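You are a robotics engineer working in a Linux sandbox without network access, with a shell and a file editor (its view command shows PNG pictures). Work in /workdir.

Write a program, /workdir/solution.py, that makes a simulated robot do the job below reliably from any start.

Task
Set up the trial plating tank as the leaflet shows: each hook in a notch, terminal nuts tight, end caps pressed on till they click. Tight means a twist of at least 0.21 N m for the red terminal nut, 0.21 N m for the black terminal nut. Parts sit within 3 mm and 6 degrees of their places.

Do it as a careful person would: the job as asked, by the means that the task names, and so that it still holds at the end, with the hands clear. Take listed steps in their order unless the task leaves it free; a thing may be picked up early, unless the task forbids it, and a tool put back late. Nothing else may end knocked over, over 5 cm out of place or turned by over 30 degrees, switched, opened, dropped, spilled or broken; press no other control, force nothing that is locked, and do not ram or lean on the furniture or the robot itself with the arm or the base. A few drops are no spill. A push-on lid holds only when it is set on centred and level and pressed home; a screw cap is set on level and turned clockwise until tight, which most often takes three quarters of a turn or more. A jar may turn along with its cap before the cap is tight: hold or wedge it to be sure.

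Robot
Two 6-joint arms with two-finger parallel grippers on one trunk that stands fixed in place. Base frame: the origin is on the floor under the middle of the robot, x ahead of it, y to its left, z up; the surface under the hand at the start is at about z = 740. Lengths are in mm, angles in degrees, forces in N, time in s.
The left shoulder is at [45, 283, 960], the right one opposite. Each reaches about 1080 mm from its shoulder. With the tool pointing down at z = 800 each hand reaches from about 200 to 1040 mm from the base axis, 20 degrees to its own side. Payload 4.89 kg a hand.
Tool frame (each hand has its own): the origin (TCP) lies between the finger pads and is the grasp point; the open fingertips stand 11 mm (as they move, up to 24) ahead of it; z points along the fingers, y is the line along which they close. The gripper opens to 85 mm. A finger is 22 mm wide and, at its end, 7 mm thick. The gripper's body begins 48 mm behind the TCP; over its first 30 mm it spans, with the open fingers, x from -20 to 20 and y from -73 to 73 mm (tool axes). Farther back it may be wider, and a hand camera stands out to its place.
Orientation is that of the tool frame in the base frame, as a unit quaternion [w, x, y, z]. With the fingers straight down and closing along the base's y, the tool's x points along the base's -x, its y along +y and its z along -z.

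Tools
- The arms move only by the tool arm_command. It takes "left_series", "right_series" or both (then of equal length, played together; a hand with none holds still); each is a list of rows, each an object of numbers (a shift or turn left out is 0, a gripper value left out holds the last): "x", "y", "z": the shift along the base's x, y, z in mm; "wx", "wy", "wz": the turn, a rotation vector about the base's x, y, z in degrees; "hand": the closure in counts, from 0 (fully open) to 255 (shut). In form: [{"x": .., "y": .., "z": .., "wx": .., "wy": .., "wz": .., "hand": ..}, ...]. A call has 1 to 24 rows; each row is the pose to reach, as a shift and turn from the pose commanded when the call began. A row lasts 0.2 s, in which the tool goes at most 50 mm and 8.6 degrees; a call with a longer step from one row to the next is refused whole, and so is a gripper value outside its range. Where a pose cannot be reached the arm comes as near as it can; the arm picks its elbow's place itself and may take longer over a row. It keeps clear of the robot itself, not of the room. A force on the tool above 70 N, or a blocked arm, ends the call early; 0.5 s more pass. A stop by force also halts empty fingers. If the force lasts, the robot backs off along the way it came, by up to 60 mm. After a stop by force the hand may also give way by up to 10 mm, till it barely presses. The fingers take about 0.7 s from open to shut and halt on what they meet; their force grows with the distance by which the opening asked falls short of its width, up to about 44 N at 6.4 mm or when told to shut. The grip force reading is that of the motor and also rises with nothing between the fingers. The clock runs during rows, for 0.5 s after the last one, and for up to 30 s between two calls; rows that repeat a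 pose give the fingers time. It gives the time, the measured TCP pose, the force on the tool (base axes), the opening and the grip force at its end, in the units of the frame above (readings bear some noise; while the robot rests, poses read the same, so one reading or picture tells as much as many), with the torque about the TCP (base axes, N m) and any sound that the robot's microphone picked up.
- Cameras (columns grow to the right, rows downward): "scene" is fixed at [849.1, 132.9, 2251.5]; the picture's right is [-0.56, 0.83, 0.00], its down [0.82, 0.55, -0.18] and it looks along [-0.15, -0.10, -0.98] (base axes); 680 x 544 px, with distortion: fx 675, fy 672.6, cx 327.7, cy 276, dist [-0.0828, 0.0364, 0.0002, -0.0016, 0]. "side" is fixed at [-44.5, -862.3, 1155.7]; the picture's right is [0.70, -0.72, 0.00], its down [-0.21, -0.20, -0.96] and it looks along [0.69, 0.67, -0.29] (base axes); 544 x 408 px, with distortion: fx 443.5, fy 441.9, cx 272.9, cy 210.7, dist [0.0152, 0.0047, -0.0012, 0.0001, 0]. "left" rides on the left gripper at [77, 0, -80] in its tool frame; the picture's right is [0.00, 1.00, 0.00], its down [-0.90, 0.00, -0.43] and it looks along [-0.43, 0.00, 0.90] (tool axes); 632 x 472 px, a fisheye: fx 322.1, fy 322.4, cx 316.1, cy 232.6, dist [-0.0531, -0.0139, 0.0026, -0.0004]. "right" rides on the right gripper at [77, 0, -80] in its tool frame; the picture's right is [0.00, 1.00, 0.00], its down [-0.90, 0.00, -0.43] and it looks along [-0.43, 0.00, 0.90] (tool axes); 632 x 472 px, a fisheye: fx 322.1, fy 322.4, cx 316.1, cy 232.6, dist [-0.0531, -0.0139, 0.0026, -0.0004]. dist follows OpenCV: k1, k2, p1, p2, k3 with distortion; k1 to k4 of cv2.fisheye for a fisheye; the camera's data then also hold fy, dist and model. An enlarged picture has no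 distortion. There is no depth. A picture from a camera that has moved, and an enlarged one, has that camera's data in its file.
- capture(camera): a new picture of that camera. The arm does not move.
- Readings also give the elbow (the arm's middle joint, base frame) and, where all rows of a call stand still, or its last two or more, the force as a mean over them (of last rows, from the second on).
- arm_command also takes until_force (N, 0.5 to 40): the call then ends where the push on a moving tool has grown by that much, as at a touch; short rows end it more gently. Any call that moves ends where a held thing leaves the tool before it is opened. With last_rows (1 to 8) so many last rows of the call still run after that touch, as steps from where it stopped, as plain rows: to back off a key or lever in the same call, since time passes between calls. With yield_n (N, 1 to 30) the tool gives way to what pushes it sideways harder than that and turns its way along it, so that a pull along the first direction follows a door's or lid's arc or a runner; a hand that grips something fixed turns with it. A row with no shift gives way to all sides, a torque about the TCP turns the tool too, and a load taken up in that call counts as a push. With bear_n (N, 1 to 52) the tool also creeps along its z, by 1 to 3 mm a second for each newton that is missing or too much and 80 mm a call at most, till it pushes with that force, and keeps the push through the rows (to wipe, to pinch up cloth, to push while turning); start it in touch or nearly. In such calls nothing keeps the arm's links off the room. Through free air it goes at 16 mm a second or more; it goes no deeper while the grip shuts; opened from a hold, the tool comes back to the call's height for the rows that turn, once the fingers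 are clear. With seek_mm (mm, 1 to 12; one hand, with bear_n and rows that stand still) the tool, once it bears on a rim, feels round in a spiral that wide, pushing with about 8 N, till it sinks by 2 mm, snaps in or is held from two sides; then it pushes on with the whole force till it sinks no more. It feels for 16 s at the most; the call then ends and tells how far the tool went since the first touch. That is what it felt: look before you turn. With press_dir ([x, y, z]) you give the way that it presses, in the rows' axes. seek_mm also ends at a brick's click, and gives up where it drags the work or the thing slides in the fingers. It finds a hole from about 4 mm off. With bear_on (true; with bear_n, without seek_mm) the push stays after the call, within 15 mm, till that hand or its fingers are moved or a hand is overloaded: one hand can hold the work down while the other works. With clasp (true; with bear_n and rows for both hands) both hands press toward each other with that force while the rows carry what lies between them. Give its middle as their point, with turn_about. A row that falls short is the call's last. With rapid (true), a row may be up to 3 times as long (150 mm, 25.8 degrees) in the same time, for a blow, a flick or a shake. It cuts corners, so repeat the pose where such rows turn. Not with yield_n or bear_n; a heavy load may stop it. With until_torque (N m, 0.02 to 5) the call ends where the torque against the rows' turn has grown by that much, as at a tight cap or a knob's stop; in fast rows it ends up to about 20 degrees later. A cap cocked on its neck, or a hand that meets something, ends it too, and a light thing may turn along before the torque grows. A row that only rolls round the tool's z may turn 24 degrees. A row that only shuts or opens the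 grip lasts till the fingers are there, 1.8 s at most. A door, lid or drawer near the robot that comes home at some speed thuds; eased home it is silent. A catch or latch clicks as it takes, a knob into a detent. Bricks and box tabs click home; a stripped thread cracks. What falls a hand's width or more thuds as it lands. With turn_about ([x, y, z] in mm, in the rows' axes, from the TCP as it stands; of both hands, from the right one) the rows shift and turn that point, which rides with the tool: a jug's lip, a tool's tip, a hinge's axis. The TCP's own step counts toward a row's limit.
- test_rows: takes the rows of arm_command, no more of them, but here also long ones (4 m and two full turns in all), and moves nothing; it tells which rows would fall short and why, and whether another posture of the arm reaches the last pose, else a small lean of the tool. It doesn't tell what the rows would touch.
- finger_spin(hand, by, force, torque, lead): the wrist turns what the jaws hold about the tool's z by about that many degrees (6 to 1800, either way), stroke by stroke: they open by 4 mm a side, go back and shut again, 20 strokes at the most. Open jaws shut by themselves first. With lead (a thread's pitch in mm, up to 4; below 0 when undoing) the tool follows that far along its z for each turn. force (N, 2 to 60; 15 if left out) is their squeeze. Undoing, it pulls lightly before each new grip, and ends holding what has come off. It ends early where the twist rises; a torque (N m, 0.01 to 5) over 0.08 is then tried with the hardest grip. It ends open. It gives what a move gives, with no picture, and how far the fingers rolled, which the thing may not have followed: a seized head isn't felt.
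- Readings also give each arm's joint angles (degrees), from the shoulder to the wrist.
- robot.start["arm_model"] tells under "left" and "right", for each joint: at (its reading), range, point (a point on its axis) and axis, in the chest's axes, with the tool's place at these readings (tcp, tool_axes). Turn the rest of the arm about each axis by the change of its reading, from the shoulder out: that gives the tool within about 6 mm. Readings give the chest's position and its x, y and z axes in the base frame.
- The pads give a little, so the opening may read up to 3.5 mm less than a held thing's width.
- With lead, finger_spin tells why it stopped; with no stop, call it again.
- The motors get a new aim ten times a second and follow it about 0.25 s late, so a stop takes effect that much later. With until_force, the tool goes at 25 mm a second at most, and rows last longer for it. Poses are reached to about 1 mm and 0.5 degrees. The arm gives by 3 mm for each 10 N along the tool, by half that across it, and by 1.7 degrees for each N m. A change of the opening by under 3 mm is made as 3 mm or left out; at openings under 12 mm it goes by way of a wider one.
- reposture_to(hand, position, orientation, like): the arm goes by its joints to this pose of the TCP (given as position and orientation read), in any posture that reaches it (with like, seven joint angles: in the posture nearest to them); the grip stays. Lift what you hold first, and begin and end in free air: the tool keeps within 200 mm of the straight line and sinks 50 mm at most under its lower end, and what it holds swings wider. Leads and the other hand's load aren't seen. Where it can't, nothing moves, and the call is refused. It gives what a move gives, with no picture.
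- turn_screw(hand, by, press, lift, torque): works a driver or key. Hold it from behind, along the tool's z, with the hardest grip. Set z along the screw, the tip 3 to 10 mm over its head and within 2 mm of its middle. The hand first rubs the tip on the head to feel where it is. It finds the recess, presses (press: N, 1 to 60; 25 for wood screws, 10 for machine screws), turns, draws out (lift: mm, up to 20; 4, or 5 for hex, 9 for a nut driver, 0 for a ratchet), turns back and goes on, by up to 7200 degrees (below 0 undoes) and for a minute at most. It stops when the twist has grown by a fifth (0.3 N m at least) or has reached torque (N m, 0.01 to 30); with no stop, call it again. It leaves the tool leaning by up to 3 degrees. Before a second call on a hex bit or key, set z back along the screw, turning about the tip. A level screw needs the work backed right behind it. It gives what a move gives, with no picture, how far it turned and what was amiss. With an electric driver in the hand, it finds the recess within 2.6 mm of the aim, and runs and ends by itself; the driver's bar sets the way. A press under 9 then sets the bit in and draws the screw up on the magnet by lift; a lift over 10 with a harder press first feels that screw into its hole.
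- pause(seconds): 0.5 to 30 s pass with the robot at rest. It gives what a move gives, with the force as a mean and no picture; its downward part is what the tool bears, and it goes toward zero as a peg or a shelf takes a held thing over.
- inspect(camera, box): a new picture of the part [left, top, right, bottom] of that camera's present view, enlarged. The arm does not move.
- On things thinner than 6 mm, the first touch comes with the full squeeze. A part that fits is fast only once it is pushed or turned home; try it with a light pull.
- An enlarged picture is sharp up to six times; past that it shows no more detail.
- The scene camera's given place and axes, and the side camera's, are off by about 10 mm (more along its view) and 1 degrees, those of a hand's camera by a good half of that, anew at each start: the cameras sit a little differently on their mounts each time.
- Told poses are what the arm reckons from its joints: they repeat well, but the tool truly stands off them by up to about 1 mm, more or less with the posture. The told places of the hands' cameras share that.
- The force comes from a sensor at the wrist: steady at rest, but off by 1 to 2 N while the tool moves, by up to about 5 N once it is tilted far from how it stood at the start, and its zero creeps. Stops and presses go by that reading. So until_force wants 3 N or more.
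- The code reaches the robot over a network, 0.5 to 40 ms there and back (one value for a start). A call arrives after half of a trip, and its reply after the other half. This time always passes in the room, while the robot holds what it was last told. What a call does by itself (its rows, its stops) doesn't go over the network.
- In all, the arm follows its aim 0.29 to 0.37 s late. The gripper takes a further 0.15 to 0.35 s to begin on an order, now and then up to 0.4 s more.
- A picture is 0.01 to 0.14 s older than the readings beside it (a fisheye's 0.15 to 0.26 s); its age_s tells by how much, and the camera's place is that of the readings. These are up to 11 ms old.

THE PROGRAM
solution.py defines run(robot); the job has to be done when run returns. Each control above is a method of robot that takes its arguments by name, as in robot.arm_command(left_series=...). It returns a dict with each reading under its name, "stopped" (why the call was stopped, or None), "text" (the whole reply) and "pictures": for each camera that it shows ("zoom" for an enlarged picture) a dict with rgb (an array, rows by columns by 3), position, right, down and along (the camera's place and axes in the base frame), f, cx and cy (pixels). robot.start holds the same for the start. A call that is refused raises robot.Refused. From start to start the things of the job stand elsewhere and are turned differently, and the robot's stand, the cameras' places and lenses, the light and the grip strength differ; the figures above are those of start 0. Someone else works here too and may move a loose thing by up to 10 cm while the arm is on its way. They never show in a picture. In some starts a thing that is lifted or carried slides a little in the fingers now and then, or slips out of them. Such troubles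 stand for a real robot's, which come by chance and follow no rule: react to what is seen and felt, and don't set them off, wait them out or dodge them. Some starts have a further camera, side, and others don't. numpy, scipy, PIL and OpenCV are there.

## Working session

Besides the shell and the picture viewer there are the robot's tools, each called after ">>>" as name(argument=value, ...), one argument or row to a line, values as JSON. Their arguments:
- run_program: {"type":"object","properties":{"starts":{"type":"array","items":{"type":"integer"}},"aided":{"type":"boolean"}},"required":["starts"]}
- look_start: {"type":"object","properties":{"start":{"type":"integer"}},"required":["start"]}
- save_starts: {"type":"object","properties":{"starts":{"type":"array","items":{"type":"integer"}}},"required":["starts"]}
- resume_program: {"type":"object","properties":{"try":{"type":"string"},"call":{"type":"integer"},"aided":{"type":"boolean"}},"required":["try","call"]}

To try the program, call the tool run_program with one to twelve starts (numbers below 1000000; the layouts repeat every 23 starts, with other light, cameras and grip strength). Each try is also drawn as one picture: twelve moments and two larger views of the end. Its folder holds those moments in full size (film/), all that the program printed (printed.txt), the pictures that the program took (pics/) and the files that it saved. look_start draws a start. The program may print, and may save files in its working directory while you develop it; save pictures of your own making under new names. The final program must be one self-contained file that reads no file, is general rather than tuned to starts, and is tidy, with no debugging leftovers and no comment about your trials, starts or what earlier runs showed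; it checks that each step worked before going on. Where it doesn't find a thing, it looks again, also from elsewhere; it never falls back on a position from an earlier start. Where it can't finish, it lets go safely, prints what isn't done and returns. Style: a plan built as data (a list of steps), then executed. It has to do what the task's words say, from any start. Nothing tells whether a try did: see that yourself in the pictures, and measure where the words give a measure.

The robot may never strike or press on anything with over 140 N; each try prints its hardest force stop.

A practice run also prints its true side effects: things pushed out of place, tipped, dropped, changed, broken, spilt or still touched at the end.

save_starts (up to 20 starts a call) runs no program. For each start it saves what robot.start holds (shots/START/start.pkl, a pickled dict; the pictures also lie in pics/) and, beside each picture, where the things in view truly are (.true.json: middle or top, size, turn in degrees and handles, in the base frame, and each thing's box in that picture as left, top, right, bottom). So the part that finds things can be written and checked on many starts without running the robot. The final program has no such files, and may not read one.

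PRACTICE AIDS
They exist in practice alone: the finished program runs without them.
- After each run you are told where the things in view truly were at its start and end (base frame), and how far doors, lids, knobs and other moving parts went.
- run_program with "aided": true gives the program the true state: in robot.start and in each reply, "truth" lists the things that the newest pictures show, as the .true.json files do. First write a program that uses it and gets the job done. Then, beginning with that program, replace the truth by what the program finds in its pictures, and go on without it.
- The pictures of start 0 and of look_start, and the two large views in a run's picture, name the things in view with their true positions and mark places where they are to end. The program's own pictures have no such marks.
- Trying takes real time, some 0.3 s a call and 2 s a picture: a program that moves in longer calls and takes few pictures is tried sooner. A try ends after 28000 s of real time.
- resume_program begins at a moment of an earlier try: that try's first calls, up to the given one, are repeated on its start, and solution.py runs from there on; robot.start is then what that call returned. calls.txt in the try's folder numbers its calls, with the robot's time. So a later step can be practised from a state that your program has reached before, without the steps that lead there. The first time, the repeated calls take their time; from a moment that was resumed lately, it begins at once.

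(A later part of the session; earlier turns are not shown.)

```bash
cd /workdir; ls; ls src w; wc src/*; cat src/00_head* src/10_shape* src/15_models*
```

```text
cache
pics
runs
shots
solution.py
src
start0
w
src:
00_head.py
10_shape.py
15_models.py
20_fit.py
30_world.py
40_arm.py
50_lines.py
55_detect.py
60_scout.py
70_grips.py
80_work.py
90_job.py

w:
_sol.py
a.png
all.py
b.png
ba.py
c.png
c1.py
c2.py
c3.py
cfg.py
d1.py
d2.py
d3.py
d4.py
dev.py
dimfit.py
dims.py
e1.py
e2.py
e3.py
grid.py
lib.py
lines
lines.py
mk.py
ns.py
o1.txt
o2.txt
p1.py
p2.py
p3.py
p4.py
p5.py
s1.py
s2.py
s3.py
scenes0.png
scenes1.png
scenes2.png
scenes3.png
sheet.py
t1.py
t2.py
t3.py
t4.py
t5.py
t6.py
tr.sh
trace.py
tv00.png
tv01.png
tv02.png
tv03.png
tv04.png
tv05.png
tv06.png
tv07.png
tv08.png
tv10.png
tv11.png
tv12.png
tv13.png
tv14.png
tv15.png
tv16.png
tv17.png
tv18.png
tv19.png
tv20.png
tv22.png
u1.py
u10.py
u11.py
u12.py
u13.py
u14.py
u15.py
u16.py
u2.py
u3.py
u4.py
u5.py
u6.py
u7.py
u8.py
u9.py
x1.py
x2.py
   116    489   3561 src/00_head.py
   137   1109   7693 src/10_shape.py
    81    648   4530 src/15_models.py
   161   1115   8450 src/20_fit.py
    51    254   2530 src/30_world.py
   299   1852  15109 src/40_arm.py
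   158   1099   9210 src/50_lines.py
   294   2143  17084 src/55_detect.py
   224   1541  13227 src/60_scout.py
   340   2533  19542 src/70_grips.py
   231   1105  10412 src/80_work.py
    22    153   1282 src/90_job.py
  2114  14041 112630 total
"""Set up the trial plating tank as its leaflet shows.

The hand cameras calibrate themselves on a survey of the bench. Edges seen from several sides are
raised to 3-D lines, and models of the parts and fixtures are fitted to them. A list of steps then
takes each part to its seat: look, choose a grip that suits both ends (by way of the bench or the
other hand where none does), carry, seat by feel, and look again to check.

Lengths are in mm, angles in degrees, forces in N. A pose is a 4 x 4 matrix in the base frame.
"""
import itertools
from contextlib import suppress
from dataclasses import dataclass, field
from functools import cache

import cv2
import numpy as np
from scipy.sparse.csgraph import dijkstra
from scipy.spatial import cKDTree
from scipy.spatial.distance import cdist
from scipy.spatial.transform import Rotation

HANDS = ("right", "left")
EX, EY, EZ = np.eye(3)


class Setback(Exception):
    """A move or a check did not work out; the step may be tried again."""


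# ---------------------------------------------------------------------------------------------
# Poses
# ---------------------------------------------------------------------------------------------

def dot(a, b):
    return np.einsum("...i,...i", a, b)


def cross(a, b):
    a, b = np.asarray(a), np.asarray(b)
    return a[..., [1, 2, 0]] * b[..., [2, 0, 1]] - a[..., [2, 0, 1]] * b[..., [1, 2, 0]]


def norm(v):
    return np.sqrt(dot(v, v))


def unit(v):
    v = np.asarray(v, float)
    return v / np.maximum(norm(v), 1e-12)[..., None]


def pose(rotation=None, position=(0, 0, 0)):
    rotation = np.eye(3) if rotation is None else np.asarray(rotation, float)
    position = np.asarray(position, float)
    out = np.zeros(np.broadcast_shapes(rotation.shape[:-2], position.shape[:-1]) + (4, 4))
    out[..., :3, :3], out[..., :3, 3], out[..., 3, 3] = rotation, position, 1
    return out


def shift(x=0.0, y=0.0, z=0.0):
    return pose(None, (x, y, z))


def turn(axis, degrees):
    """Turn (or turns, for an array of angles) about an axis through the origin."""
    vectors = np.multiply.outer(np.radians(degrees), unit(axis))
    matrices = Rotation.from_rotvec(vectors.reshape(-1, 3)).as_matrix()
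    return pose(matrices.reshape(vectors.shape[:-1] + (3, 3)))


def inverse(T):
    R = np.swapaxes(T[..., :3, :3], -1, -2)
    return pose(R, -(R @ T[..., :3, 3:])[..., 0])


def apply(T, points):
    return np.asarray(points, float) @ np.swapaxes(T[..., :3, :3], -1, -2) + (
        T[..., None, :3, 3] if T.ndim > 2 else T[:3, 3])


def moved(T, by):
    return pose(T[..., :3, :3], T[..., :3, 3] + by)


def rotvec(R):
    return np.degrees(Rotation.from_matrix(R).as_rotvec())


def frame(z, x):
    """Rotation whose z axis is z and whose x axis is as near to x as can be."""
    z = unit(z)
    y = unit(cross(z, x))
    return np.stack([cross(y, z), y, z + 0 * y], axis=-1)


def heading(T):
    return np.degrees(np.arctan2(T[1, 0], T[0, 0]))


def bearing(degrees):
    a = np.radians(degrees)
    return np.stack([np.cos(a), np.sin(a), 0 * a], axis=-1)


def angle_between(a, b):
    return np.degrees(np.arccos(np.clip(dot(unit(a), unit(b)), -1, 1)))


def between(A, B, step=8.0, step_angle=4.0):
    """Poses along the straight way from A to B, without A."""
    d, w = B[:3, 3] - A[:3, 3], rotvec(B[:3, :3] @ A[:3, :3].T)
    n = int(max(1, np.ceil(norm(d) / step), np.ceil(norm(w) / step_angle)))
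    s = np.arange(1, n + 1)[:, None] / n
    return pose(Rotation.from_rotvec(np.radians(w) * s).as_matrix() @ A[:3, :3], A[:3, 3] + d * s)


# ---------------------------------------------------------------------------------------------
# Shapes: unions of boxes and of turned profiles along the local z axis
# ---------------------------------------------------------------------------------------------

def box(x, y, z):
    """Box from three spans; a single number is a half width."""
    return np.array([(-s, s) if np.isscalar(s) else sorted(s) for s in (x, y, z)], float).T


def rectangle(x, y, z):
    (x0, y0, _), (x1, y1, _) = box(x, y, 0)
    corners = [(x0, y0, z), (x1, y0, z), (x1, y1, z), (x0, y1, z)]
    return [(corners[i - 1], corners[i]) for i in range(4)]


def spread(low, high, pitch):
    n = max(1, int(round((high - low) / pitch)))
    return low + (np.arange(n) + 0.5) * (high - low) / n


class Shape:
    """boxes and rounds (x, y, [(z, radius), ...]) are solid; marks and rings (x, y, z, radius)
    are further edges on their faces; glass is solid too, but shows no edges worth following.
    A fit must find edges both above and below the height of the neck."""

    def __init__(self, boxes=(), rounds=(), marks=(), rings=(), glass=(), pitch=3.0, grain=2.5, neck=-1.0):
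        self.neck = neck
        self.boxes = np.array(list(boxes) + list(glass)).reshape(-1, 2, 3)
        self.drums = np.array([(x, y, z0, z1, min(r0, r1), max(r0, r1)) for x, y, profile in rounds
                               for (z0, r0), (z1, r1) in zip(profile, profile[1:]) if z1 > z0]).reshape(-1, 6)
        lines = [np.array(m, float) for m in marks] + [e for b in boxes for e in self._real_edges(b)]
        self.lines = np.array(lines).reshape(-1, 2, 3)
        samples = [(a + unit(b - a) * s, unit(b - a)) for a, b in self.lines if norm(b - a) > 2.5
                   for s in spread(0.7, norm(b - a) - 0.7, pitch)]
        circles = list(rings) + [(x, y, z, r) for x, y, profile in rounds for z, r in profile if r > 1.6]
        for x, y, z, r in circles:
            samples += [((x, y, z) + r * bearing(a), bearing(a + 90))
                        for a in spread(0, 360, min(30, np.degrees(pitch / r)))]
        self.points, self.tangents = np.array(samples).reshape(-1, 2, 3).transpose(1, 0, 2)
        self.flanks = np.array([(x, y, z, np.interp(z, (z0, z1), (r0, r1))) for x, y, profile in rounds
                                for (z0, r0), (z1, r1) in zip(profile, profile[1:]) if z1 - z0 > 4 * abs(r1 - r0) + 2
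                                for z in spread(z0 + 0.5, z1 - 0.5, min(pitch, 3))]).reshape(-1, 4)
        hull = [box((x - r, x + r), (y - r, y + r), (z0, z1)) for x, y, z0, z1, _, r in self.drums]
        corners = np.array(list(self.boxes) + hull).reshape(-1, 3)
        self.bounds = np.array([corners.min(0), corners.max(0)])
        self.middle, self.radius = self.bounds.mean(0), norm(self.bounds[1] - self.bounds[0]) / 2
        self.cores = np.array([np.average(b, 0, (1 - s, s)) for b in self.boxes for s in (0.35, 0.65)] + [
            (x + dx, y, (z0 + z1) / 2) for x, y, z0, z1, r, _ in self.drums if r > 8.5 for dx in (-r / 3, r / 3)])
        self.skin, self.sparse_skin = self._skin(grain), self._skin(3 * grain)

    def _real_edges(self, b):
        """The stretches of a box's edges along which the whole shape has a corner."""
        for axis in range(3):
            u, v = (axis + 1) % 3, (axis + 2) % 3
            cuts = np.unique(np.clip(self.boxes[:, :, axis], b[0, axis], b[1, axis]))
            for i, j in itertools.product((0, 1), repeat=2):
                line = np.zeros((len(cuts), 3))
                line[:, axis], line[:, u], line[:, v] = cuts, b[i, u], b[j, v]
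                filled = sum(self.distance((line[1:] + line[:-1]) / 2 + np.eye(3)[u] * du + np.eye(3)[v] * dv) < 0
                             for du in (-0.1, 0.1) for dv in (-0.1, 0.1))
                flips = np.nonzero(np.diff(np.r_[0, filled % 2, 0]))[0]
                yield from (line[[start, stop]] for start, stop in flips.reshape(-1, 2))

    def _skin(self, grain):
        """Points over the surface, about four grains apart, for collision tests of a carried part."""
        points = []
        for b in self.boxes:
            steps = [np.linspace(lo, hi, 2 + int((hi - lo) / (4 * grain))) for lo, hi in b.T]
            grid = np.array(list(itertools.product(*steps)))
            points += list(grid[((grid == b[0]) | (grid == b[1])).any(1)])
        for x, y, z0, z1, _, r in self.drums:
            points += [(x, y, z) + r * bearing(a) for z in np.linspace(z0, z1, 2 + int((z1 - z0) / (3 * grain)))
                       for a in range(0, 360, 30 if r > 8 else 90)]
        return np.array(points)

    def distance(self, points):
        """Signed distance of points (in the shape's frame) from its surface."""
        p = np.asarray(points, np.float32)
        x, y, z = p[..., 0], p[..., 1], p[..., 2]
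        best = np.full(p.shape[:-1], 1e6, np.float32)
        gaps = [[np.abs(v - float(lo + hi) / 2) - float(hi - lo) / 2 for v, lo, hi in zip((x, y, z), *b)]
                for b in self.boxes]
        gaps += [[np.hypot(x - cx, y - cy) - r, np.abs(z - (z0 + z1) / 2) - (z1 - z0) / 2]
                 for cx, cy, z0, z1, _, r in self.drums.tolist()]
        for gap in gaps:
            outside = np.sqrt(sum(np.maximum(g, 0) ** 2 for g in gap))
            best = np.minimum(best, outside + np.minimum(np.maximum.reduce(gap), 0))
        return best

    def hides(self, points, eye, inset=0.25):
        """Which sight lines from the points to the eye (both in the shape's frame) cross the shape."""
        d = eye - points
        d[np.abs(d) < 1e-9] = 1e-9
        hidden = np.zeros(len(points), bool)
        if len(self.boxes):
            start, way = np.ascontiguousarray(points.T)[:, None], np.ascontiguousarray(d.T)[:, None]
            a, b = ((self.boxes[:, end].T[..., None] + inward - start) / way for end, inward in enumerate((inset, -inset)))
            enter, leave = np.minimum(a, b).max(0), np.maximum(a, b).min(0)
            hidden |= (np.maximum(enter, 0) < np.minimum(leave, 1)).any(0)
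        if len(self.drums):
            x, y, z0, z1, r, _ = self.drums.T[:, :, None]
            a, b = (z0 + 0.1 - points[:, 2]) / d[:, 2], (z1 - 0.1 - points[:, 2]) / d[:, 2]
            enter, leave = np.maximum(np.minimum(a, b), 0), np.minimum(np.maximum(a, b), 1)
            px, py = points[:, 0] - x, points[:, 1] - y
            t = np.clip(-(px * d[:, 0] + py * d[:, 1]) / (d[:, 0] ** 2 + d[:, 1] ** 2), enter, leave)
            hidden |= ((enter < leave) & (np.hypot(px + t * d[:, 0], py + t * d[:, 1]) < r - inset)).any(0)
        return hidden

    def outline(self, eye):
        """Points and tangents of the edges that an eye (in the shape's frame) sees."""
        points, tangents = self.points, self.tangents
        if len(self.flanks):
            axis, r = self.flanks[:, :3], self.flanks[:, 3:]
            toward = (eye - axis) * (1, 1, 0)
            c = np.minimum(r / np.maximum(norm(toward), 1e-6)[:, None], 1)
            near, side = axis + unit(toward) * r * c, cross(EZ, unit(toward)) * r * np.sqrt(1 - c * c)
            points = np.vstack([points, near + side, near - side])
            tangents = np.vstack([tangents, np.tile(EZ, (2 * len(axis), 1))])
        seen = ~self.hides(points, eye) & (np.abs(dot(unit(eye - points), tangents)) < 0.96)
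        return points[seen], tangents[seen]


@dataclass(eq=False)
class Thing:
    kind: str
    shape: Shape
    pose: np.ndarray
    score: float = 0.0
    seat: object = None
    confirmed: bool = False
    failed: list = field(default_factory=list)

    @property
    def middle(self):
        return self.pose[:3, :3] @ self.shape.middle + self.pose[:3, 3]


# ---------------------------------------------------------------------------------------------
# The things of the job. In the tank's frame the red terminals are at +x, the instruments at +y.
# ---------------------------------------------------------------------------------------------

BENCH = 740.0
DECK, POST_TOP, POST_X, HOLE_Y = 123.0, 142.0, 125.0, 78.8
FRONT_Y, MIDDLE_Y, BACK_Y = -74.3, -24.3, 25.7
BAR_END, NOTCH = 9.7, 8.5
SIDES = (-1, 1)


def turned(*profile, more=(), **options):
    return Shape(rounds=[(0, 0, list(profile)), *more], pitch=2.0, **options)


def bar_shape(ridges):
    ends = [box((s * 112.6, s * 137), 10, (0, BAR_END)) for s in SIDES]
    return Shape([box(112.6, 6.6, (0, NOTCH)), *ends, *(box(span, 6.6, (NOTCH, 15)) for span in ridges)],
                 rings=[(s * POST_X, 0, BAR_END, 4.4) for s in SIDES])


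def hanger_shape(thickness):
    """The origin is the middle of the hook's roof; the plate hangs on the +y side."""
    plate = box(19, (9.8 - thickness / 2, 9.8 + thickness / 2), (-103.5, -35.5))
    return Shape([box(10, 11.7, (0, 12)), box(10, (7.7, 11.7), (-35.5, 0)), box(10, (-11.7, -7.7), (-14.5, 0)), plate],
                 pitch=2.5, grain=1.6, neck=-35)


def finger_reach(opening):
    """How far the fingertips stand ahead of the TCP."""
    return np.sqrt(57.0 ** 2 - (opening / 2 - 5) ** 2) - 32.5


@cache
def finger_shape(opening):
    h, tip = opening / 2, finger_reach(opening)
    return Shape([box(11, (s * h, s * (h + 7)), (tip - 37.5, tip)) for s in SIDES],
                 glass=[box(7, (s * (h + 7), s * (h + 13.5)), (tip - 45, tip - 6)) for s in SIDES]
                 + [box(20, (s * min(h, 12), s * 68), (-90, tip - 39)) for s in SIDES], grain=20)


SHAPES = {
    "tank": Shape(
        [*(box((s * 107, s * 145), (-104.3, 57.6), (115, DECK)) for s in SIDES),
         box(145, (57.6, 104.7), (115, DECK)), box(107, (-104.3, -98.5), (115, 118.6))],
        [(s * POST_X, y, [(DECK, 3.9), (POST_TOP - 1.8, 3.9), (POST_TOP, 2.95)])
         for s in SIDES for y in (FRONT_Y, MIDDLE_Y, BACK_Y)],
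        [line for s, y in ((1, FRONT_Y), (-1, MIDDLE_Y), (1, BACK_Y))
         for line in rectangle((s * 109.3, s * 143.1), (y - 20, y + 20), DECK)],
        [(-70, HOLE_Y, DECK, 7.8), (0, HOLE_Y, DECK, 3.9), (70, HOLE_Y, DECK, 8.7)],
        [box(124.5, (-104.3, 99), (0, 12)), box(124.5, (-104.3, -98.5), (12, 115)), box(124.5, (92, 99), (12, 115)),
         *(box((s * 118, s * 124.5), (-98.5, 92), (12, 115)) for s in SIDES)], grain=20),
    "rack": Shape([box(118, 54, (0, 7.7)), *(box((s * 108, s * 118), 45, (7.7, 114.5)) for s in SIDES),
                   *(box(108, (s * 26, s * 40), (104.5, 114.5)) for s in SIDES)], pitch=5, grain=20),
    "stand": Shape([box(32, 94.7, (0, 7.7)), box(20, 94.7, (102.5, 110.2)),
                    *(box(20, (s * 87, s * 94.7), (7.7, 102.5)) for s in SIDES)], pitch=5, grain=20),
    "shelf": Shape([box((0, 200), 215, (86, 99)), *(box((0, 200), (s * 201, s * 215), (0, 86)) for s in SIDES)],
                   glass=[box((225, 400), 2000, (0, 1500)), box((90, 225), 212, (99, 230))], pitch=8, grain=900),
    "leaflet": Shape(glass=[box((0, 12), 212, (-4, 304))], marks=rectangle(0, 210, 300), grain=900),
    "heater": turned((-98, 3.4), (-91.5, 6.8), (0, 6.8), (0, 13), (27.6, 13), (29.6, 11),
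                     more=[(s * 5, 0, [(29.6, 1.65), (37.7, 1.65)]) for s in SIDES]),
    "thermometer": turned((-99, 1.5), (-94.5, 2.95), (0, 2.95), (0, 16), (14.2, 16)),
    "air pipe": turned((-98.5, 4), (-94.3, 7.6), (-80, 7.6), (-77.5, 3.9), (0, 3.9), (0, 12), (15.7, 12), (17.8, 10),
                       (17.8, 4), (31.4, 3)),
    "anode bar": bar_shape([(-99, -52), (-27.8, 27.8), (52, 99)]),
    "cathode bar": bar_shape([(-99, -72), (-47.8, -12), (12, 47.8), (72, 99)]),
    "red nut": turned((0, 8), (5.1, 8), (5.1, 13.6), (13.6, 13.6), (21.1, 13.6), (22, 12.8)),
    "cap": turned((0, 9), (14.8, 9), (18.1, 6)),
    "panel": hanger_shape(2),
    "anode": hanger_shape(4),
}
SHAPES["black nut"] = SHAPES["red nut"]
LEAFLET_ON_SHELF = shift(5, 0, 103) @ turn(EY, 30.2)
FIXTURES = ("tank", "shelf", "rack", "stand")
INSTRUMENTS, BARS = ("heater", "thermometer", "air pipe"), ("anode bar", "cathode bar")
NUTS, HANGERS = ("red nut", "black nut"), ("panel", "anode")
SMALL = NUTS + ("cap",)
STOCK = {"tank": 1, "shelf": 1, "rack": 1, "stand": 1, "heater": 1, "air pipe": 1, "anode bar": 2, "cathode bar": 1,
         "panel": 3, "anode": 4, "red nut": 2, "black nut": 1, "thermometer": 1, "cap": 3}
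```

```bash
cd /workdir; cat src/20_fit* src/30_world* src/40_arm*
```

```text
# ---------------------------------------------------------------------------------------------
# Pictures, and fitting a shape to their edges
# ---------------------------------------------------------------------------------------------

class View:
    """An enlarged (undistorted) picture with its camera's pose and the tool's pose as told;
    blinds hide part of it."""

    def __init__(self, picture, hand, told):
        self.told, self.pose = told, None
        self.hand, self.rgb, self.blinds = hand, picture["rgb"], []
        self.f, self.centre = picture["f"], np.array([picture["cx"], picture["cy"]], float)
        self.size = np.array(self.rgb.shape[1::-1])
        self._slopes = None

    @property
    def eye(self):
        return self.pose[:3, 3]

    def project(self, points):
        """Pixels and depths of points."""
        p = (points - self.eye) @ self.pose[:3, :3]
        return p[..., :2] / np.maximum(p[..., 2:], 1e-3) * self.f + self.centre, p[..., 2]

    def rays(self, pixels):
        flat = (pixels - self.centre) / self.f
        return unit(np.concatenate([flat, np.ones(flat.shape[:-1] + (1,))], -1)) @ self.pose[:3, :3].T

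    def holds(self, points, border=3.0):
        pixels, depth = self.project(points)
        room = np.minimum(pixels, self.size - 1 - pixels)
        return (depth > 20) & (np.minimum(room[..., 0], room[..., 1]) > border)

    def sees(self, points, others):
        """Which points are in the picture and not hidden by any of the other things."""
        seen = self.holds(points)
        if not seen.any():
            return seen
        middle = points[seen].mean(0)
        reach, others = norm(points[seen] - middle).max(), [*self.blinds, *others]
        poses, bounds = np.array([other.pose for other in others]), np.array([other.shape.bounds for other in others])
        ends = (np.array([middle, self.eye]) - poses[:, None, :3, 3]) @ poses[:, :3, :3]
        a, b = ((bounds[:, k] + pad - ends[:, 0]) / (ends[:, 1] - ends[:, 0] + 1e-9) for k, pad in enumerate((-reach, reach)))
        for k in np.nonzero(np.minimum(a, b).max(1, initial=0) < np.maximum(a, b).min(1, initial=1))[0]:
            seen[seen] = ~others[k].shape.hides((points[seen] - poses[k, :3, 3]) @ poses[k, :3, :3], ends[k, 1])
        return seen

    def lab(self):
        return cv2.cvtColor(self.rgb.astype(np.float32) / 255, cv2.COLOR_RGB2Lab)

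    def slopes(self):
        """Structure tensor of the colours over the root of its trace, in 64ths of the picture's own grain."""
        if self._slopes is None:
            image = cv2.GaussianBlur(np.sqrt(self.rgb.astype(np.float32) + 12) * 24, (0, 0), 0.8)
            gx, gy = (cv2.Scharr(image, cv2.CV_32F, *order, scale=1 / 32) for order in ((1, 0), (0, 1)))
            tensor = np.dstack([(gx * gx).sum(2), (gx * gy).sum(2), (gy * gy).sum(2)])
            trace = tensor[..., :1] + tensor[..., 2:] + 1e-3
            grain = np.percentile(trace[::3, ::3], 40) + 0.5
            self._slopes = np.clip(64 * tensor / np.sqrt(trace * grain), -3e4, 3e4).astype(np.int16)
        return self._slopes

    def edges_near(self, pixels, normals, reach):
        """Offset (along the normals) and worth (0..1) of the likeliest edge within about reach pixels."""
        span = int(np.ceil(min(2.2 * reach, 40))) + 1
        steps = np.arange(-span, span + 1, dtype=np.float32)
        (x, y), (nx, ny) = (v.T.astype(np.float32)[..., None] for v in (pixels, normals))
        J = cv2.remap(self.slopes(), x + nx * steps, y + ny * steps, cv2.INTER_LINEAR) / np.float32(64)
        trace = J[..., 0] + J[..., 2]
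        across = trace * (J[..., 0] * (nx * nx) + J[..., 1] * (2 * nx * ny) + J[..., 2] * (ny * ny))
        along = trace * trace - across
        size = np.sqrt(np.maximum(across, 0))
        before, here, after = size[:, :-2], size[:, 1:-1], size[:, 2:]
        peak = (here >= before) & (here > after)
        offset = steps[1:-1] + np.where(peak, (before - after) / (2 * (before - 2 * here + after) - 1e-6), 0)
        clean = np.sqrt(np.maximum(across - 6 * along - 1.5, 0))[:, 1:-1]
        worth = peak * clean / (clean + 1.5) * np.exp(-0.5 * (offset / reach) ** 2)
        best = np.arange(len(pixels)), worth.argmax(1)
        return offset[best], worth[best]


def edge_terms(view, points, tangents, pivot, reach):
    """Offsets (mm) of the picture's edges from these points, their worth, and how a small shift
    and turn (radians) about the pivot would move the points."""
    pixels, depth = view.project(points)
    normals = unit(view.project(points + 0.1 * tangents)[0] - pixels)[:, ::-1] * (-1, 1)
    scale = view.f / depth
    offset, worth = view.edges_near(pixels, normals, max(reach * scale.mean(), 0.8))
    across = np.column_stack([normals, -dot(pixels - view.centre, normals) / view.f]) @ view.pose[:3, :3].T
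    return offset / scale, worth, np.hstack([across, cross(points - pivot, across)])


def visible_edges(shape, T, view, others=(), thin=1):
    points, tangents = shape.outline(apply(inverse(T), view.eye))
    points, tangents = points[::thin], tangents[::thin]
    seen = view.sees(apply(T, points), others)
    return points[seen], tangents[seen]


def nudged(T, step, pivot):
    R = Rotation.from_rotvec(step[3:]).as_matrix()
    return pose(R, pivot + step[:3] - R @ pivot) @ T


FREE = (20, 20, 20, 30, 30, 30)
STANDING = (20, 20, 1, 0.01, 0.01, 30)


def fit(shape, T, views, others=(), reaches=(2, 1, 0.5), slack=FREE, axes=np.eye(3), pivot=None, thin=1):
    """Pull a shape's pose onto the edges in the views. slack is how far it may stray along and
    about the axes. Gives the pose and, for each view and end of the shape, the amount of edge
    found and of edge looked for."""
    pivot = apply(T, shape.middle) if pivot is None else pivot
    basis = np.kron(np.eye(2), axes)
    prior = basis @ np.diag(1 / np.r_[slack[:3], np.radians(slack[3:])] ** 2) @ basis.T
    strayed, tally = np.zeros(6), np.zeros((len(views), 2, 2))
    for stage, reach in enumerate(reaches):
        if stage % 2 == 0:
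            edges = [visible_edges(shape, T, view, others, thin) for view in views]
        for _ in range(2):
            terms = {i: edge_terms(view, apply(T, points), tangents @ T[:3, :3].T, pivot, reach)
                     for i, (view, (points, tangents)) in enumerate(zip(views, edges)) if len(points) > 2}
            if not terms:
                return T, tally
            offset, worth, J = (np.concatenate(column) for column in zip(*terms.values()))
            step = np.zeros(6)
            for _ in range(3):
                weight = worth / (1 + ((offset - J @ step) / (0.7 * reach)) ** 2) / (4 * reach ** 2)
                step = np.linalg.solve(J.T @ (J * weight[:, None]) + prior, J.T @ (weight * offset) - prior @ strayed)
            T, strayed = nudged(T, step, pivot + strayed[:3]), strayed + step
    for i, (_, worth, _) in terms.items():
        upper = edges[i][0][:, 2] > shape.neck
        tally[i] = [(worth[end].sum() * thin, end.sum() * thin) for end in (~upper, upper)]
    return T, tally


def glance(points, tangents, poses, view, reach):
    """For each of many poses, how much edge a view shows at these points of a shape; NaN if out of it."""
    places, ways = apply(poses, points), tangents @ np.swapaxes(poses[:, :3, :3], 1, 2)
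    inside, found = np.nonzero(view.holds(places).all(1))[0], np.full(len(poses), np.nan)
    for k in np.array_split(inside, len(inside) * len(points) // 20000 + 1) if len(inside) and len(points) else ():
        worth = edge_terms(view, places[k].reshape(-1, 3), ways[k].reshape(-1, 3), 0, reach)[1]
        found[k] = worth.reshape(len(k), -1).mean(1)
    return found


def slid(shape, T, views, others):
    """The pose, slid over the bench to where its edges meet those of the views best."""
    steps = np.arange(-12, 13, 3)
    poses = moved(T, np.array([(x, y, 0) for x in steps for y in steps if np.hypot(x, y) < 13]))
    thin = max(1, len(shape.points) // 50)
    found = [glance(*visible_edges(shape, T, view, others, thin), poses, view, 1.2) for view in views]
    return poses[np.nansum(found, 0).argmax()]


def support(tally):
    """One figure for how well the edges of a fit were found: about 0.6 if true, under 0.3 if false."""
    found, sought = tally.sum(0).T
    whole = found.sum() / (sought.sum() + 25)
    return float(min(whole, 1.4 * ((found + 25 * whole) / (sought + 25)).min()))


# ---------------------------------------------------------------------------------------------
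# What is known of the bench, for keeping clear of it
# ---------------------------------------------------------------------------------------------

class World:
    """The bench top, the things found on it, and clutter: points on whatever else stands there."""

    def __init__(self):
        self.top, self.things, self.clutter = BENCH, [], None

    def all(self, *kinds):
        return [thing for thing in self.things if thing.kind in kinds]

    @property
    def tank(self):
        return self.all("tank")[0]

    def without(self, *things):
        return [thing for thing in self.things if thing not in things]

    def gaps(self, centres, radii, skip=(), far=30.0, bench=True, clutter=True):
        """Distance (far at most) from each ball to the nearest obstacle."""
        points = centres.reshape(-1, 3).astype(np.float32)
        sizes = np.broadcast_to(radii, centres.shape[:-1]).ravel().astype(np.float32)
        gap = np.minimum(points[:, 2] - self.top - sizes, far) if bench else np.full(len(points), far)
        if not len(points):
            return gap.reshape(centres.shape[:-1])
        low, high = (points - sizes[:, None]).min(0) - far, (points + sizes[:, None]).max(0) + far
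        for thing in self.without(*skip):
            half = np.abs(thing.pose[:3, :3]) @ (thing.shape.bounds[1] - thing.shape.middle)
            middle = thing.middle
            if (middle - half > high).any() or (middle + half < low).any():
                continue
            near = np.nonzero(np.abs(points[:, 2] - middle[2]) < half[2] + sizes + far)[0]
            near = near[(np.abs(points[near, :2] - middle[:2]) < half[:2] + sizes[near, None] + far).all(1)]
            if len(near):
                distance = thing.shape.distance(apply(inverse(thing.pose), points[near]))
                gap[near] = np.minimum(gap[near], distance - sizes[near])
        if clutter and self.clutter is not None:
            distance = self.clutter.query(points, distance_upper_bound=far + sizes.max())[0]
            gap = np.minimum(gap, distance - sizes)
        return gap.reshape(centres.shape[:-1])

    def clearance(self, centres, radii, skip=(), far=30.0, **options):
        return self.gaps(centres, radii, skip, far, **options).min(-1, initial=far)

    def snags(self, centres, radii):
        """Which sets of balls touch clutter."""
        return self.clearance(centres, radii, self.things, 1, bench=False) < 0


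# ---------------------------------------------------------------------------------------------
# An arm: its build, its moves and its camera
# ---------------------------------------------------------------------------------------------

UPPER_ARM, FOREARM, WRIST_OFFSET, WRIST_LINK, TOOL_LENGTH = 425.0, 392.0, 133.3, 100.0, 242.0
DOWN = np.diag([-1.0, 1.0, -1.0])
MOUNT = pose(frame((-0.4305, 0, 0.9026), EY), (77, 0, -80))
WIDE_OPEN, LINKS = 85.0, 14
COUNTS = ((0, 18.4, 45.2, 85.2), (255, 200, 120, 0))
BODY_BALLS = np.array(
    [(0, 0, z, 39) for z in range(-115, -300, -25)] + [(0, 0, -TOOL_LENGTH, 50)]
    + [(x, y, -62, 14) for x in (-3, 3) for y in (-12, 0, 12)] + [(0, y, -84, 24) for y in (-22, 0, 22)]
    + [(-41, y, z, 16) for y in (-7, 7) for z in (-92, -108)] + [(82, 0, -98, 22), (62, 0, -104, 15), (45, 0, -108, 15)],
    float)


@cache
def gripper_balls(opening, fine=False):
    """Balls (x, y, z, radius in the tool frame) that fill the fingers, their links and the body."""
    h, tip = opening / 2, finger_reach(opening)
    elbow = [np.interp(opening, (0, 18, 45, 85), v) for v in ((55, 58, 61, 63), (-64, -68, -75, -88))]
    links = [np.linspace(a, b, n) for a, b, n in (((h + 7.5, tip - 45), (12.5, -77), 5), (elbow, (35, -92), 3),
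                                                  ((h + 7.5, tip - 45), (h + 27, tip - 50), 3),
                                                  ((h + 27, tip - 50), elbow, 5))]
    if fine:
        half = [(x, h + 3.5, tip - z, 3.5) for x in np.linspace(-7.5, 7.5, 4) for z in np.linspace(3.5, 35, 7)]
        half += [(x, h + y, tip - 1, 1) for x in np.linspace(-8, 8, 5) for y in (1, 6)]
        half += [(x, h + 9.5, tip - z, 4.3) for x in (-3, 3) for z in np.linspace(10, 42, 6)]
        half += [(x, y, z, 8.5) for x in (-13, 0, 13) for y, z in np.vstack(links)]
    else:
        half = [(x, h + 5, tip - z, 9) for x in (-5, 5) for z in (6, 18, 30)]
        half += [(0, y, z, 20) for y, z in (links[0][1], links[3][0], links[3][-1])]
    return np.vstack([half, np.array(half) * (1, -1, 1, 1), BODY_BALLS + (0, 0, 0, 3 * fine)])


class Arm:
    """rig holds the robot, the latest readings, the world and both arms. held is the part in the
    fingers and grip its pose in the tool frame."""

    def __init__(self, rig, name):
        self.rig, self.name, self.side = rig, name, 1 if name == "right" else -1
        start = rig.robot.start
        self.base = np.add(start["chest position"], start["arm_model"][name]["point"][0])
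        self.limits = np.delete(np.array(start["arm_model"][name]["range"]), 2, 0).T + [[6], [-6]]
        self.limits[0, 2], self.limits[:, 4] = 14, (22, 158)
        self.lens = {key: value for key, value in start["pictures"][name].items() if key != "rgb"}
        self.mount, self.zeros = MOUNT, np.zeros(6)
        self.held, self.grip, self.width = None, None, 0.0
        self.home = pose(DOWN, (400, -560 * self.side, 1130))

    @property
    def other(self):
        return next(arm for arm in self.rig.arms if arm is not self)

    def reading(self, key):
        return np.array(self.rig.readings[f"{self.name}_{key}"], float)

    @property
    def opening(self):
        return float(self.reading("opening"))

    @property
    def pose(self):
        R = Rotation.from_quat(self.reading("orientation"), scalar_first=True).as_matrix()
        return self.corrected(pose(R, self.reading("position")))

    def corrected(self, told):
        """Where the tool stands when the arm reckons it at this pose, given the errors of the joints' zeros."""
        return self.frames(self.solve(told) + self.zeros)[0]

    # --- kinematics, elbow up

    def solve(self, T):
        z = T[..., :3, 2]
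        wrist = T[..., :3, 3] - TOOL_LENGTH * z - self.base
        swing = np.degrees(np.arctan2(wrist[..., 1], wrist[..., 0])
                           - self.side * np.arcsin(np.minimum(WRIST_OFFSET / norm(wrist[..., :2]), 1)))
        out, across = bearing(swing), bearing(swing + 90)
        link = unit(cross(z, across))
        r, h = ((wrist - WRIST_LINK * link) * out).sum(-1), wrist[..., 2] - WRIST_LINK * link[..., 2]
        elbow = np.arccos(np.clip((r * r + h * h - UPPER_ARM ** 2 - FOREARM ** 2) / (2 * UPPER_ARM * FOREARM), -1, 1))
        lift = np.arctan2(r, h) - np.arctan2(FOREARM * np.sin(elbow), UPPER_ARM + FOREARM * np.cos(elbow))
        pitch = np.degrees(lift + elbow - np.arctan2((link * out).sum(-1), link[..., 2])) + 90
        roll = np.degrees(np.arctan2((link * T[..., :3, 1]).sum(-1), -(link * T[..., :3, 0]).sum(-1)))
        return np.stack([self.side * swing, np.degrees(lift), np.degrees(elbow), (pitch + 76) % 360 - 76,
                         angle_between(z, self.side * across), self.side * roll], -1)

    def joints(self, T):
        """Joint angles for tool poses; NaN where they are out of reach."""
        q = self.solve(T)
        return np.where(((q > self.limits[0]) & (q < self.limits[1])).all(-1, keepdims=True), q, np.nan)

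    def reaches(self, T):
        return np.isfinite(self.joints(T)[..., 0])

    def frames(self, q):
        """Tool poses for joint angles, and balls (centres, radii) that fill the arm's links."""
        out, inward = bearing(self.side * q[..., 0]), self.side * bearing(self.side * q[..., 0] + 90)

        def leaning(degrees):
            return out * np.sin(np.radians(degrees))[..., None] + EZ * np.cos(np.radians(degrees))[..., None]

        elbow = self.base + UPPER_ARM * leaning(q[..., 1])
        knuckle = elbow + FOREARM * leaning(q[..., 1] + q[..., 2])
        pitch = q[..., 1] + q[..., 2] - q[..., 3] + 90
        link, joint = leaning(pitch), knuckle + WRIST_OFFSET * inward
        lean, roll = np.radians(q[..., 4:5]), np.radians(self.side * q[..., 5:])
        z = inward * np.cos(lean) + leaning(pitch + 90) * np.sin(lean)
        x = -link * np.cos(roll) - cross(z, link) * np.sin(roll)
        balls = [(elbow + (knuckle - elbow) * s, 62 - 16 * s) for s in np.linspace(0, 1, 8)]
        balls += [(elbow + 138 * inward, 70), (knuckle - 25 * inward, 48), (knuckle + 60 * inward, 46), (joint, 50),
                  (joint - 30 * link, 46), (joint + 50 * link, 44)]
        centres, radii = zip(*balls)
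        return pose(frame(z, x), joint + WRIST_LINK * link + TOOL_LENGTH * z), np.stack(centres, -2), np.array(radii)

    def balls(self, q, opening=None, load=True):
        """Coarse balls over the whole arm and what it holds."""
        T, links, radii = self.frames(q)
        local = gripper_balls(round(self.opening) if opening is None else opening)
        if self.held and load:
            skin = apply(self.grip, self.held.shape.sparse_skin)
            local = np.vstack([local, np.c_[skin, np.full(len(skin), 3.0)]])
        return np.concatenate([links, apply(T, local[:, :3])], -2), np.r_[radii, local[:, 3]]

    @property
    def angles(self):
        return self.solve(self.pose)

    def clearance(self, q, mind_other=True, opening=None, skip=None, links_only=False):
        """How far the arm stays off everything at these joint angles; negative if out of reach.
        With things to skip, what it holds is left out too."""
        result, valid = np.full(len(q), -99.0), np.isfinite(q[:, 0])
        if valid.any():
            centres, radii = self.frames(q[valid])[1:] if links_only else self.balls(q[valid], opening, skip is None)
            gap = np.minimum(self.rig.world.clearance(centres, radii, skip or ()), (centres[:, 9:, 0] - radii[9:] - 90).min(1))
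            if mind_other:
                others, sizes = self.other.balls(self.other.angles)
                apart = cdist(centres.reshape(-1, 3), others) - sizes
                gap = np.minimum(gap, (apart.min(1).reshape(len(centres), -1) - radii).min(1))
            result[valid] = gap
        return result

    # --- moves

    def command(self, rows, **options):
        reply = self.rig.call("arm_command", **{f"{self.name}_series": rows}, **options)
        return reply["stopped"]

    def follow(self, poses, **options):
        """Go through the poses, a row each. Tells why the arm stopped early, if it did."""
        for first in range(0, len(poses), 24):
            here = self.pose
            rows = [dict(zip(("x", "y", "z", "wx", "wy", "wz"),
                             np.r_[T[:3, 3] - here[:3, 3], rotvec(T[:3, :3] @ here[:3, :3].T)].tolist()))
                    for T in poses[first:first + 24]]
            stopped = self.command(rows, **options)
            if stopped:
                return stopped
        return None

    def miss(self, T):
        here = self.pose
        return norm(T[:3, 3] - here[:3, 3]), norm(rotvec(T[:3, :3] @ here[:3, :3].T))

    def glide(self, poses):
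        stopped = self.follow(poses)
        if stopped or max(self.miss(poses[-1])) > 6:
            raise Setback(f"the {self.name} arm did not get there ({stopped})")

    def line(self, T, step=30.0):
        self.glide(between(self.pose, T, step, 7))

    def settle(self, T, within=0.3):
        """Take out what is left of the way to T."""
        for _ in range(3):
            distance, angle = self.miss(T)
            if distance < within and angle < within / 2:
                return
            self.line(T)

    def sweep(self, a, b, step=15.0):
        """Joint angles from a to b, so close that no part of the tool goes much over step at a time."""
        q = np.linspace(a, b, 12)
        T = self.frames(q)[0]
        turns = norm(rotvec(T[1:, :3, :3] @ np.swapaxes(T[:-1, :3, :3], 1, 2)))
        count = np.maximum(norm(np.diff(T[:, :3, 3], axis=0)), 5.5 * turns).max() * 11 / step
        return np.linspace(a, b, int(count) + 2)[1:]

    def route(self, goal):
        """Joint angles to pass on a free way to the goal: shortest path through a lazily tested roadmap."""
        ends = np.array([self.angles, self.joints(goal)])
        if not np.isfinite(ends).all():
            raise Setback(f"the {self.name} arm cannot reach that")
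        margin = min(20, *self.clearance(ends)) - 1.5
        spots = [moved(T, (-back, 0, up)) for T in (self.pose, goal)
                 for up, back in ((40, 0), (100, 0), (100, 100), (200, 0), (200, 100), (0, 100), (300, 200))]
        spots += [T @ shift(z=-back) for T in (self.pose, goal) for back in (50, 130)]
        spots += [pose(DOWN, (x, y * self.side, 1130)) for x in (400, 550) for y in (-500, -250, 0)]
        nodes = np.vstack([self.joints(np.array(spots)), ends.mean(0) + self.rig.random.normal(0, 30, (40, 6))])
        nodes = nodes[((nodes > self.limits[0]) & (nodes < self.limits[1])).all(1)]
        nodes = np.vstack([ends, nodes[self.clearance(nodes) > margin]])
        cost = cdist(*[nodes * (1, 1, 1, 0.6, 0.6, 0.4)] * 2) + 3
        free = set()
        for _ in range(150):
            length, before = dijkstra(cost, indices=0, return_predecessors=True)
            if not np.isfinite(length[1]):
                break
            path = [1]
            while path[0]:
                path.insert(0, before[path[0]])
            for a, b in zip(path, path[1:]):
                if (a, b) not in free and self.clearance(self.sweep(nodes[a], nodes[b])).min() < margin:
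                    cost[a, b] = cost[b, a] = np.inf
                    break
                free.add((a, b))
            else:
                return nodes[path]
        raise Setback(f"no free way for the {self.name} arm")

    def travel(self, goal):
        """Go to a pose round whatever is in the way; the other arm makes room if its hand is empty."""
        if not self.other.held and not self.other.parked and self.crowds(goal):
            self.other.park()
        path = self.route(goal)
        legs = [self.sweep(a, b, 32 if self.held else 42) for a, b in zip(path, path[1:])]
        self.glide(self.frames(np.vstack([np.vstack([leg, leg[-1:]]) for leg in legs])[:-1])[0])

    def crowds(self, goal):
        if not self.reaches(goal):
            return False
        centres, radii = self.balls(self.sweep(self.angles, self.joints(goal), 60))
        others, sizes = self.other.balls(self.other.angles)
        return ((cdist(centres.reshape(-1, 3), others) - sizes).min(1).reshape(len(centres), -1) - radii).min() < 120

    @property
    def parked(self):
        return max(self.miss(self.home)) < 10

    def park(self):
        path = self.route(self.home)
        self.glide(self.frames(np.vstack([self.sweep(a, b, 42) for a, b in zip(path, path[1:])]))[0])

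    def spread(self, opening):
        self.command([{"hand": float(np.round(np.interp(opening, *COUNTS)))}])

    # --- pictures

    def picture(self, points=None, margin=10.0, window=(150, 130, 482, 136)):
        """An enlarged picture round the points, or else of a wide window that leaves the fingers out."""
        if points is not None:
            p = apply(inverse(self.pose @ self.mount), points)
            off_axis = np.arctan2(norm(p[:, :2]), p[:, 2])[:, None]
            bent = off_axis * np.polyval([*self.lens["dist"][::-1], 1], off_axis ** 2)
            pixels = unit(p[:, :2]) * bent * self.lens["f"] + (self.lens["cx"], self.lens["cy"])
            middle, half = (pixels.max(0) + pixels.min(0)) / 2, np.maximum(np.ptp(pixels, axis=0) / 2 + margin, 50)
            half = np.minimum(half, 190)
            middle = np.clip(middle, half, np.array([631, 471]) - half)
            window = [*(middle - half), *(middle + half)]
        self.rig.rest()
        picture = self.rig.robot.inspect(camera=self.name, box=[int(v) for v in window])["pictures"]["zoom"]
        axes = frame(picture["along"], picture["right"])
        view = View(picture, self.name, pose(axes @ MOUNT[:3, :3].T, self.reading("position")))
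        view.blinds = [Thing("fingers", finger_shape(round(self.opening)), None)]
        self.place(view)
        return view

    def place(self, view):
        view.blinds[0].pose = self.corrected(view.told)
        view.pose = view.blinds[0].pose @ self.mount

    def aimed(self, eyes, targets, headings, above=8.0):
        """Tool poses with the camera at the eyes and the targets that far above its axis; the
        tops of the pictures lie away from the headings."""
        down = bearing(headings) + 0.5 * EZ
        along = unit(targets - eyes)
        camera = pose(frame(along, cross(down, along)), eyes) @ turn(EX, -above)
        return camera @ inverse(self.mount)


class Rig:
    def __init__(self, robot):
        self.robot, self.readings, self.rested = robot, robot.start, True
        self.world, self.random = World(), np.random.default_rng(0)
        self.arms = [Arm(self, name) for name in HANDS]

    def call(self, name, **arguments):
        try:
            self.readings = getattr(self.robot, name)(**arguments)
        except self.robot.Refused as refusal:
            raise Setback(f"{name} was refused: {refusal}") from None
        self.rested = name == "pause"
        return self.readings

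    def rest(self):
        """Let the arms come to a standstill, so that a picture and its readings agree."""
        if not self.rested:
            self.call("pause", seconds=0.5)
```

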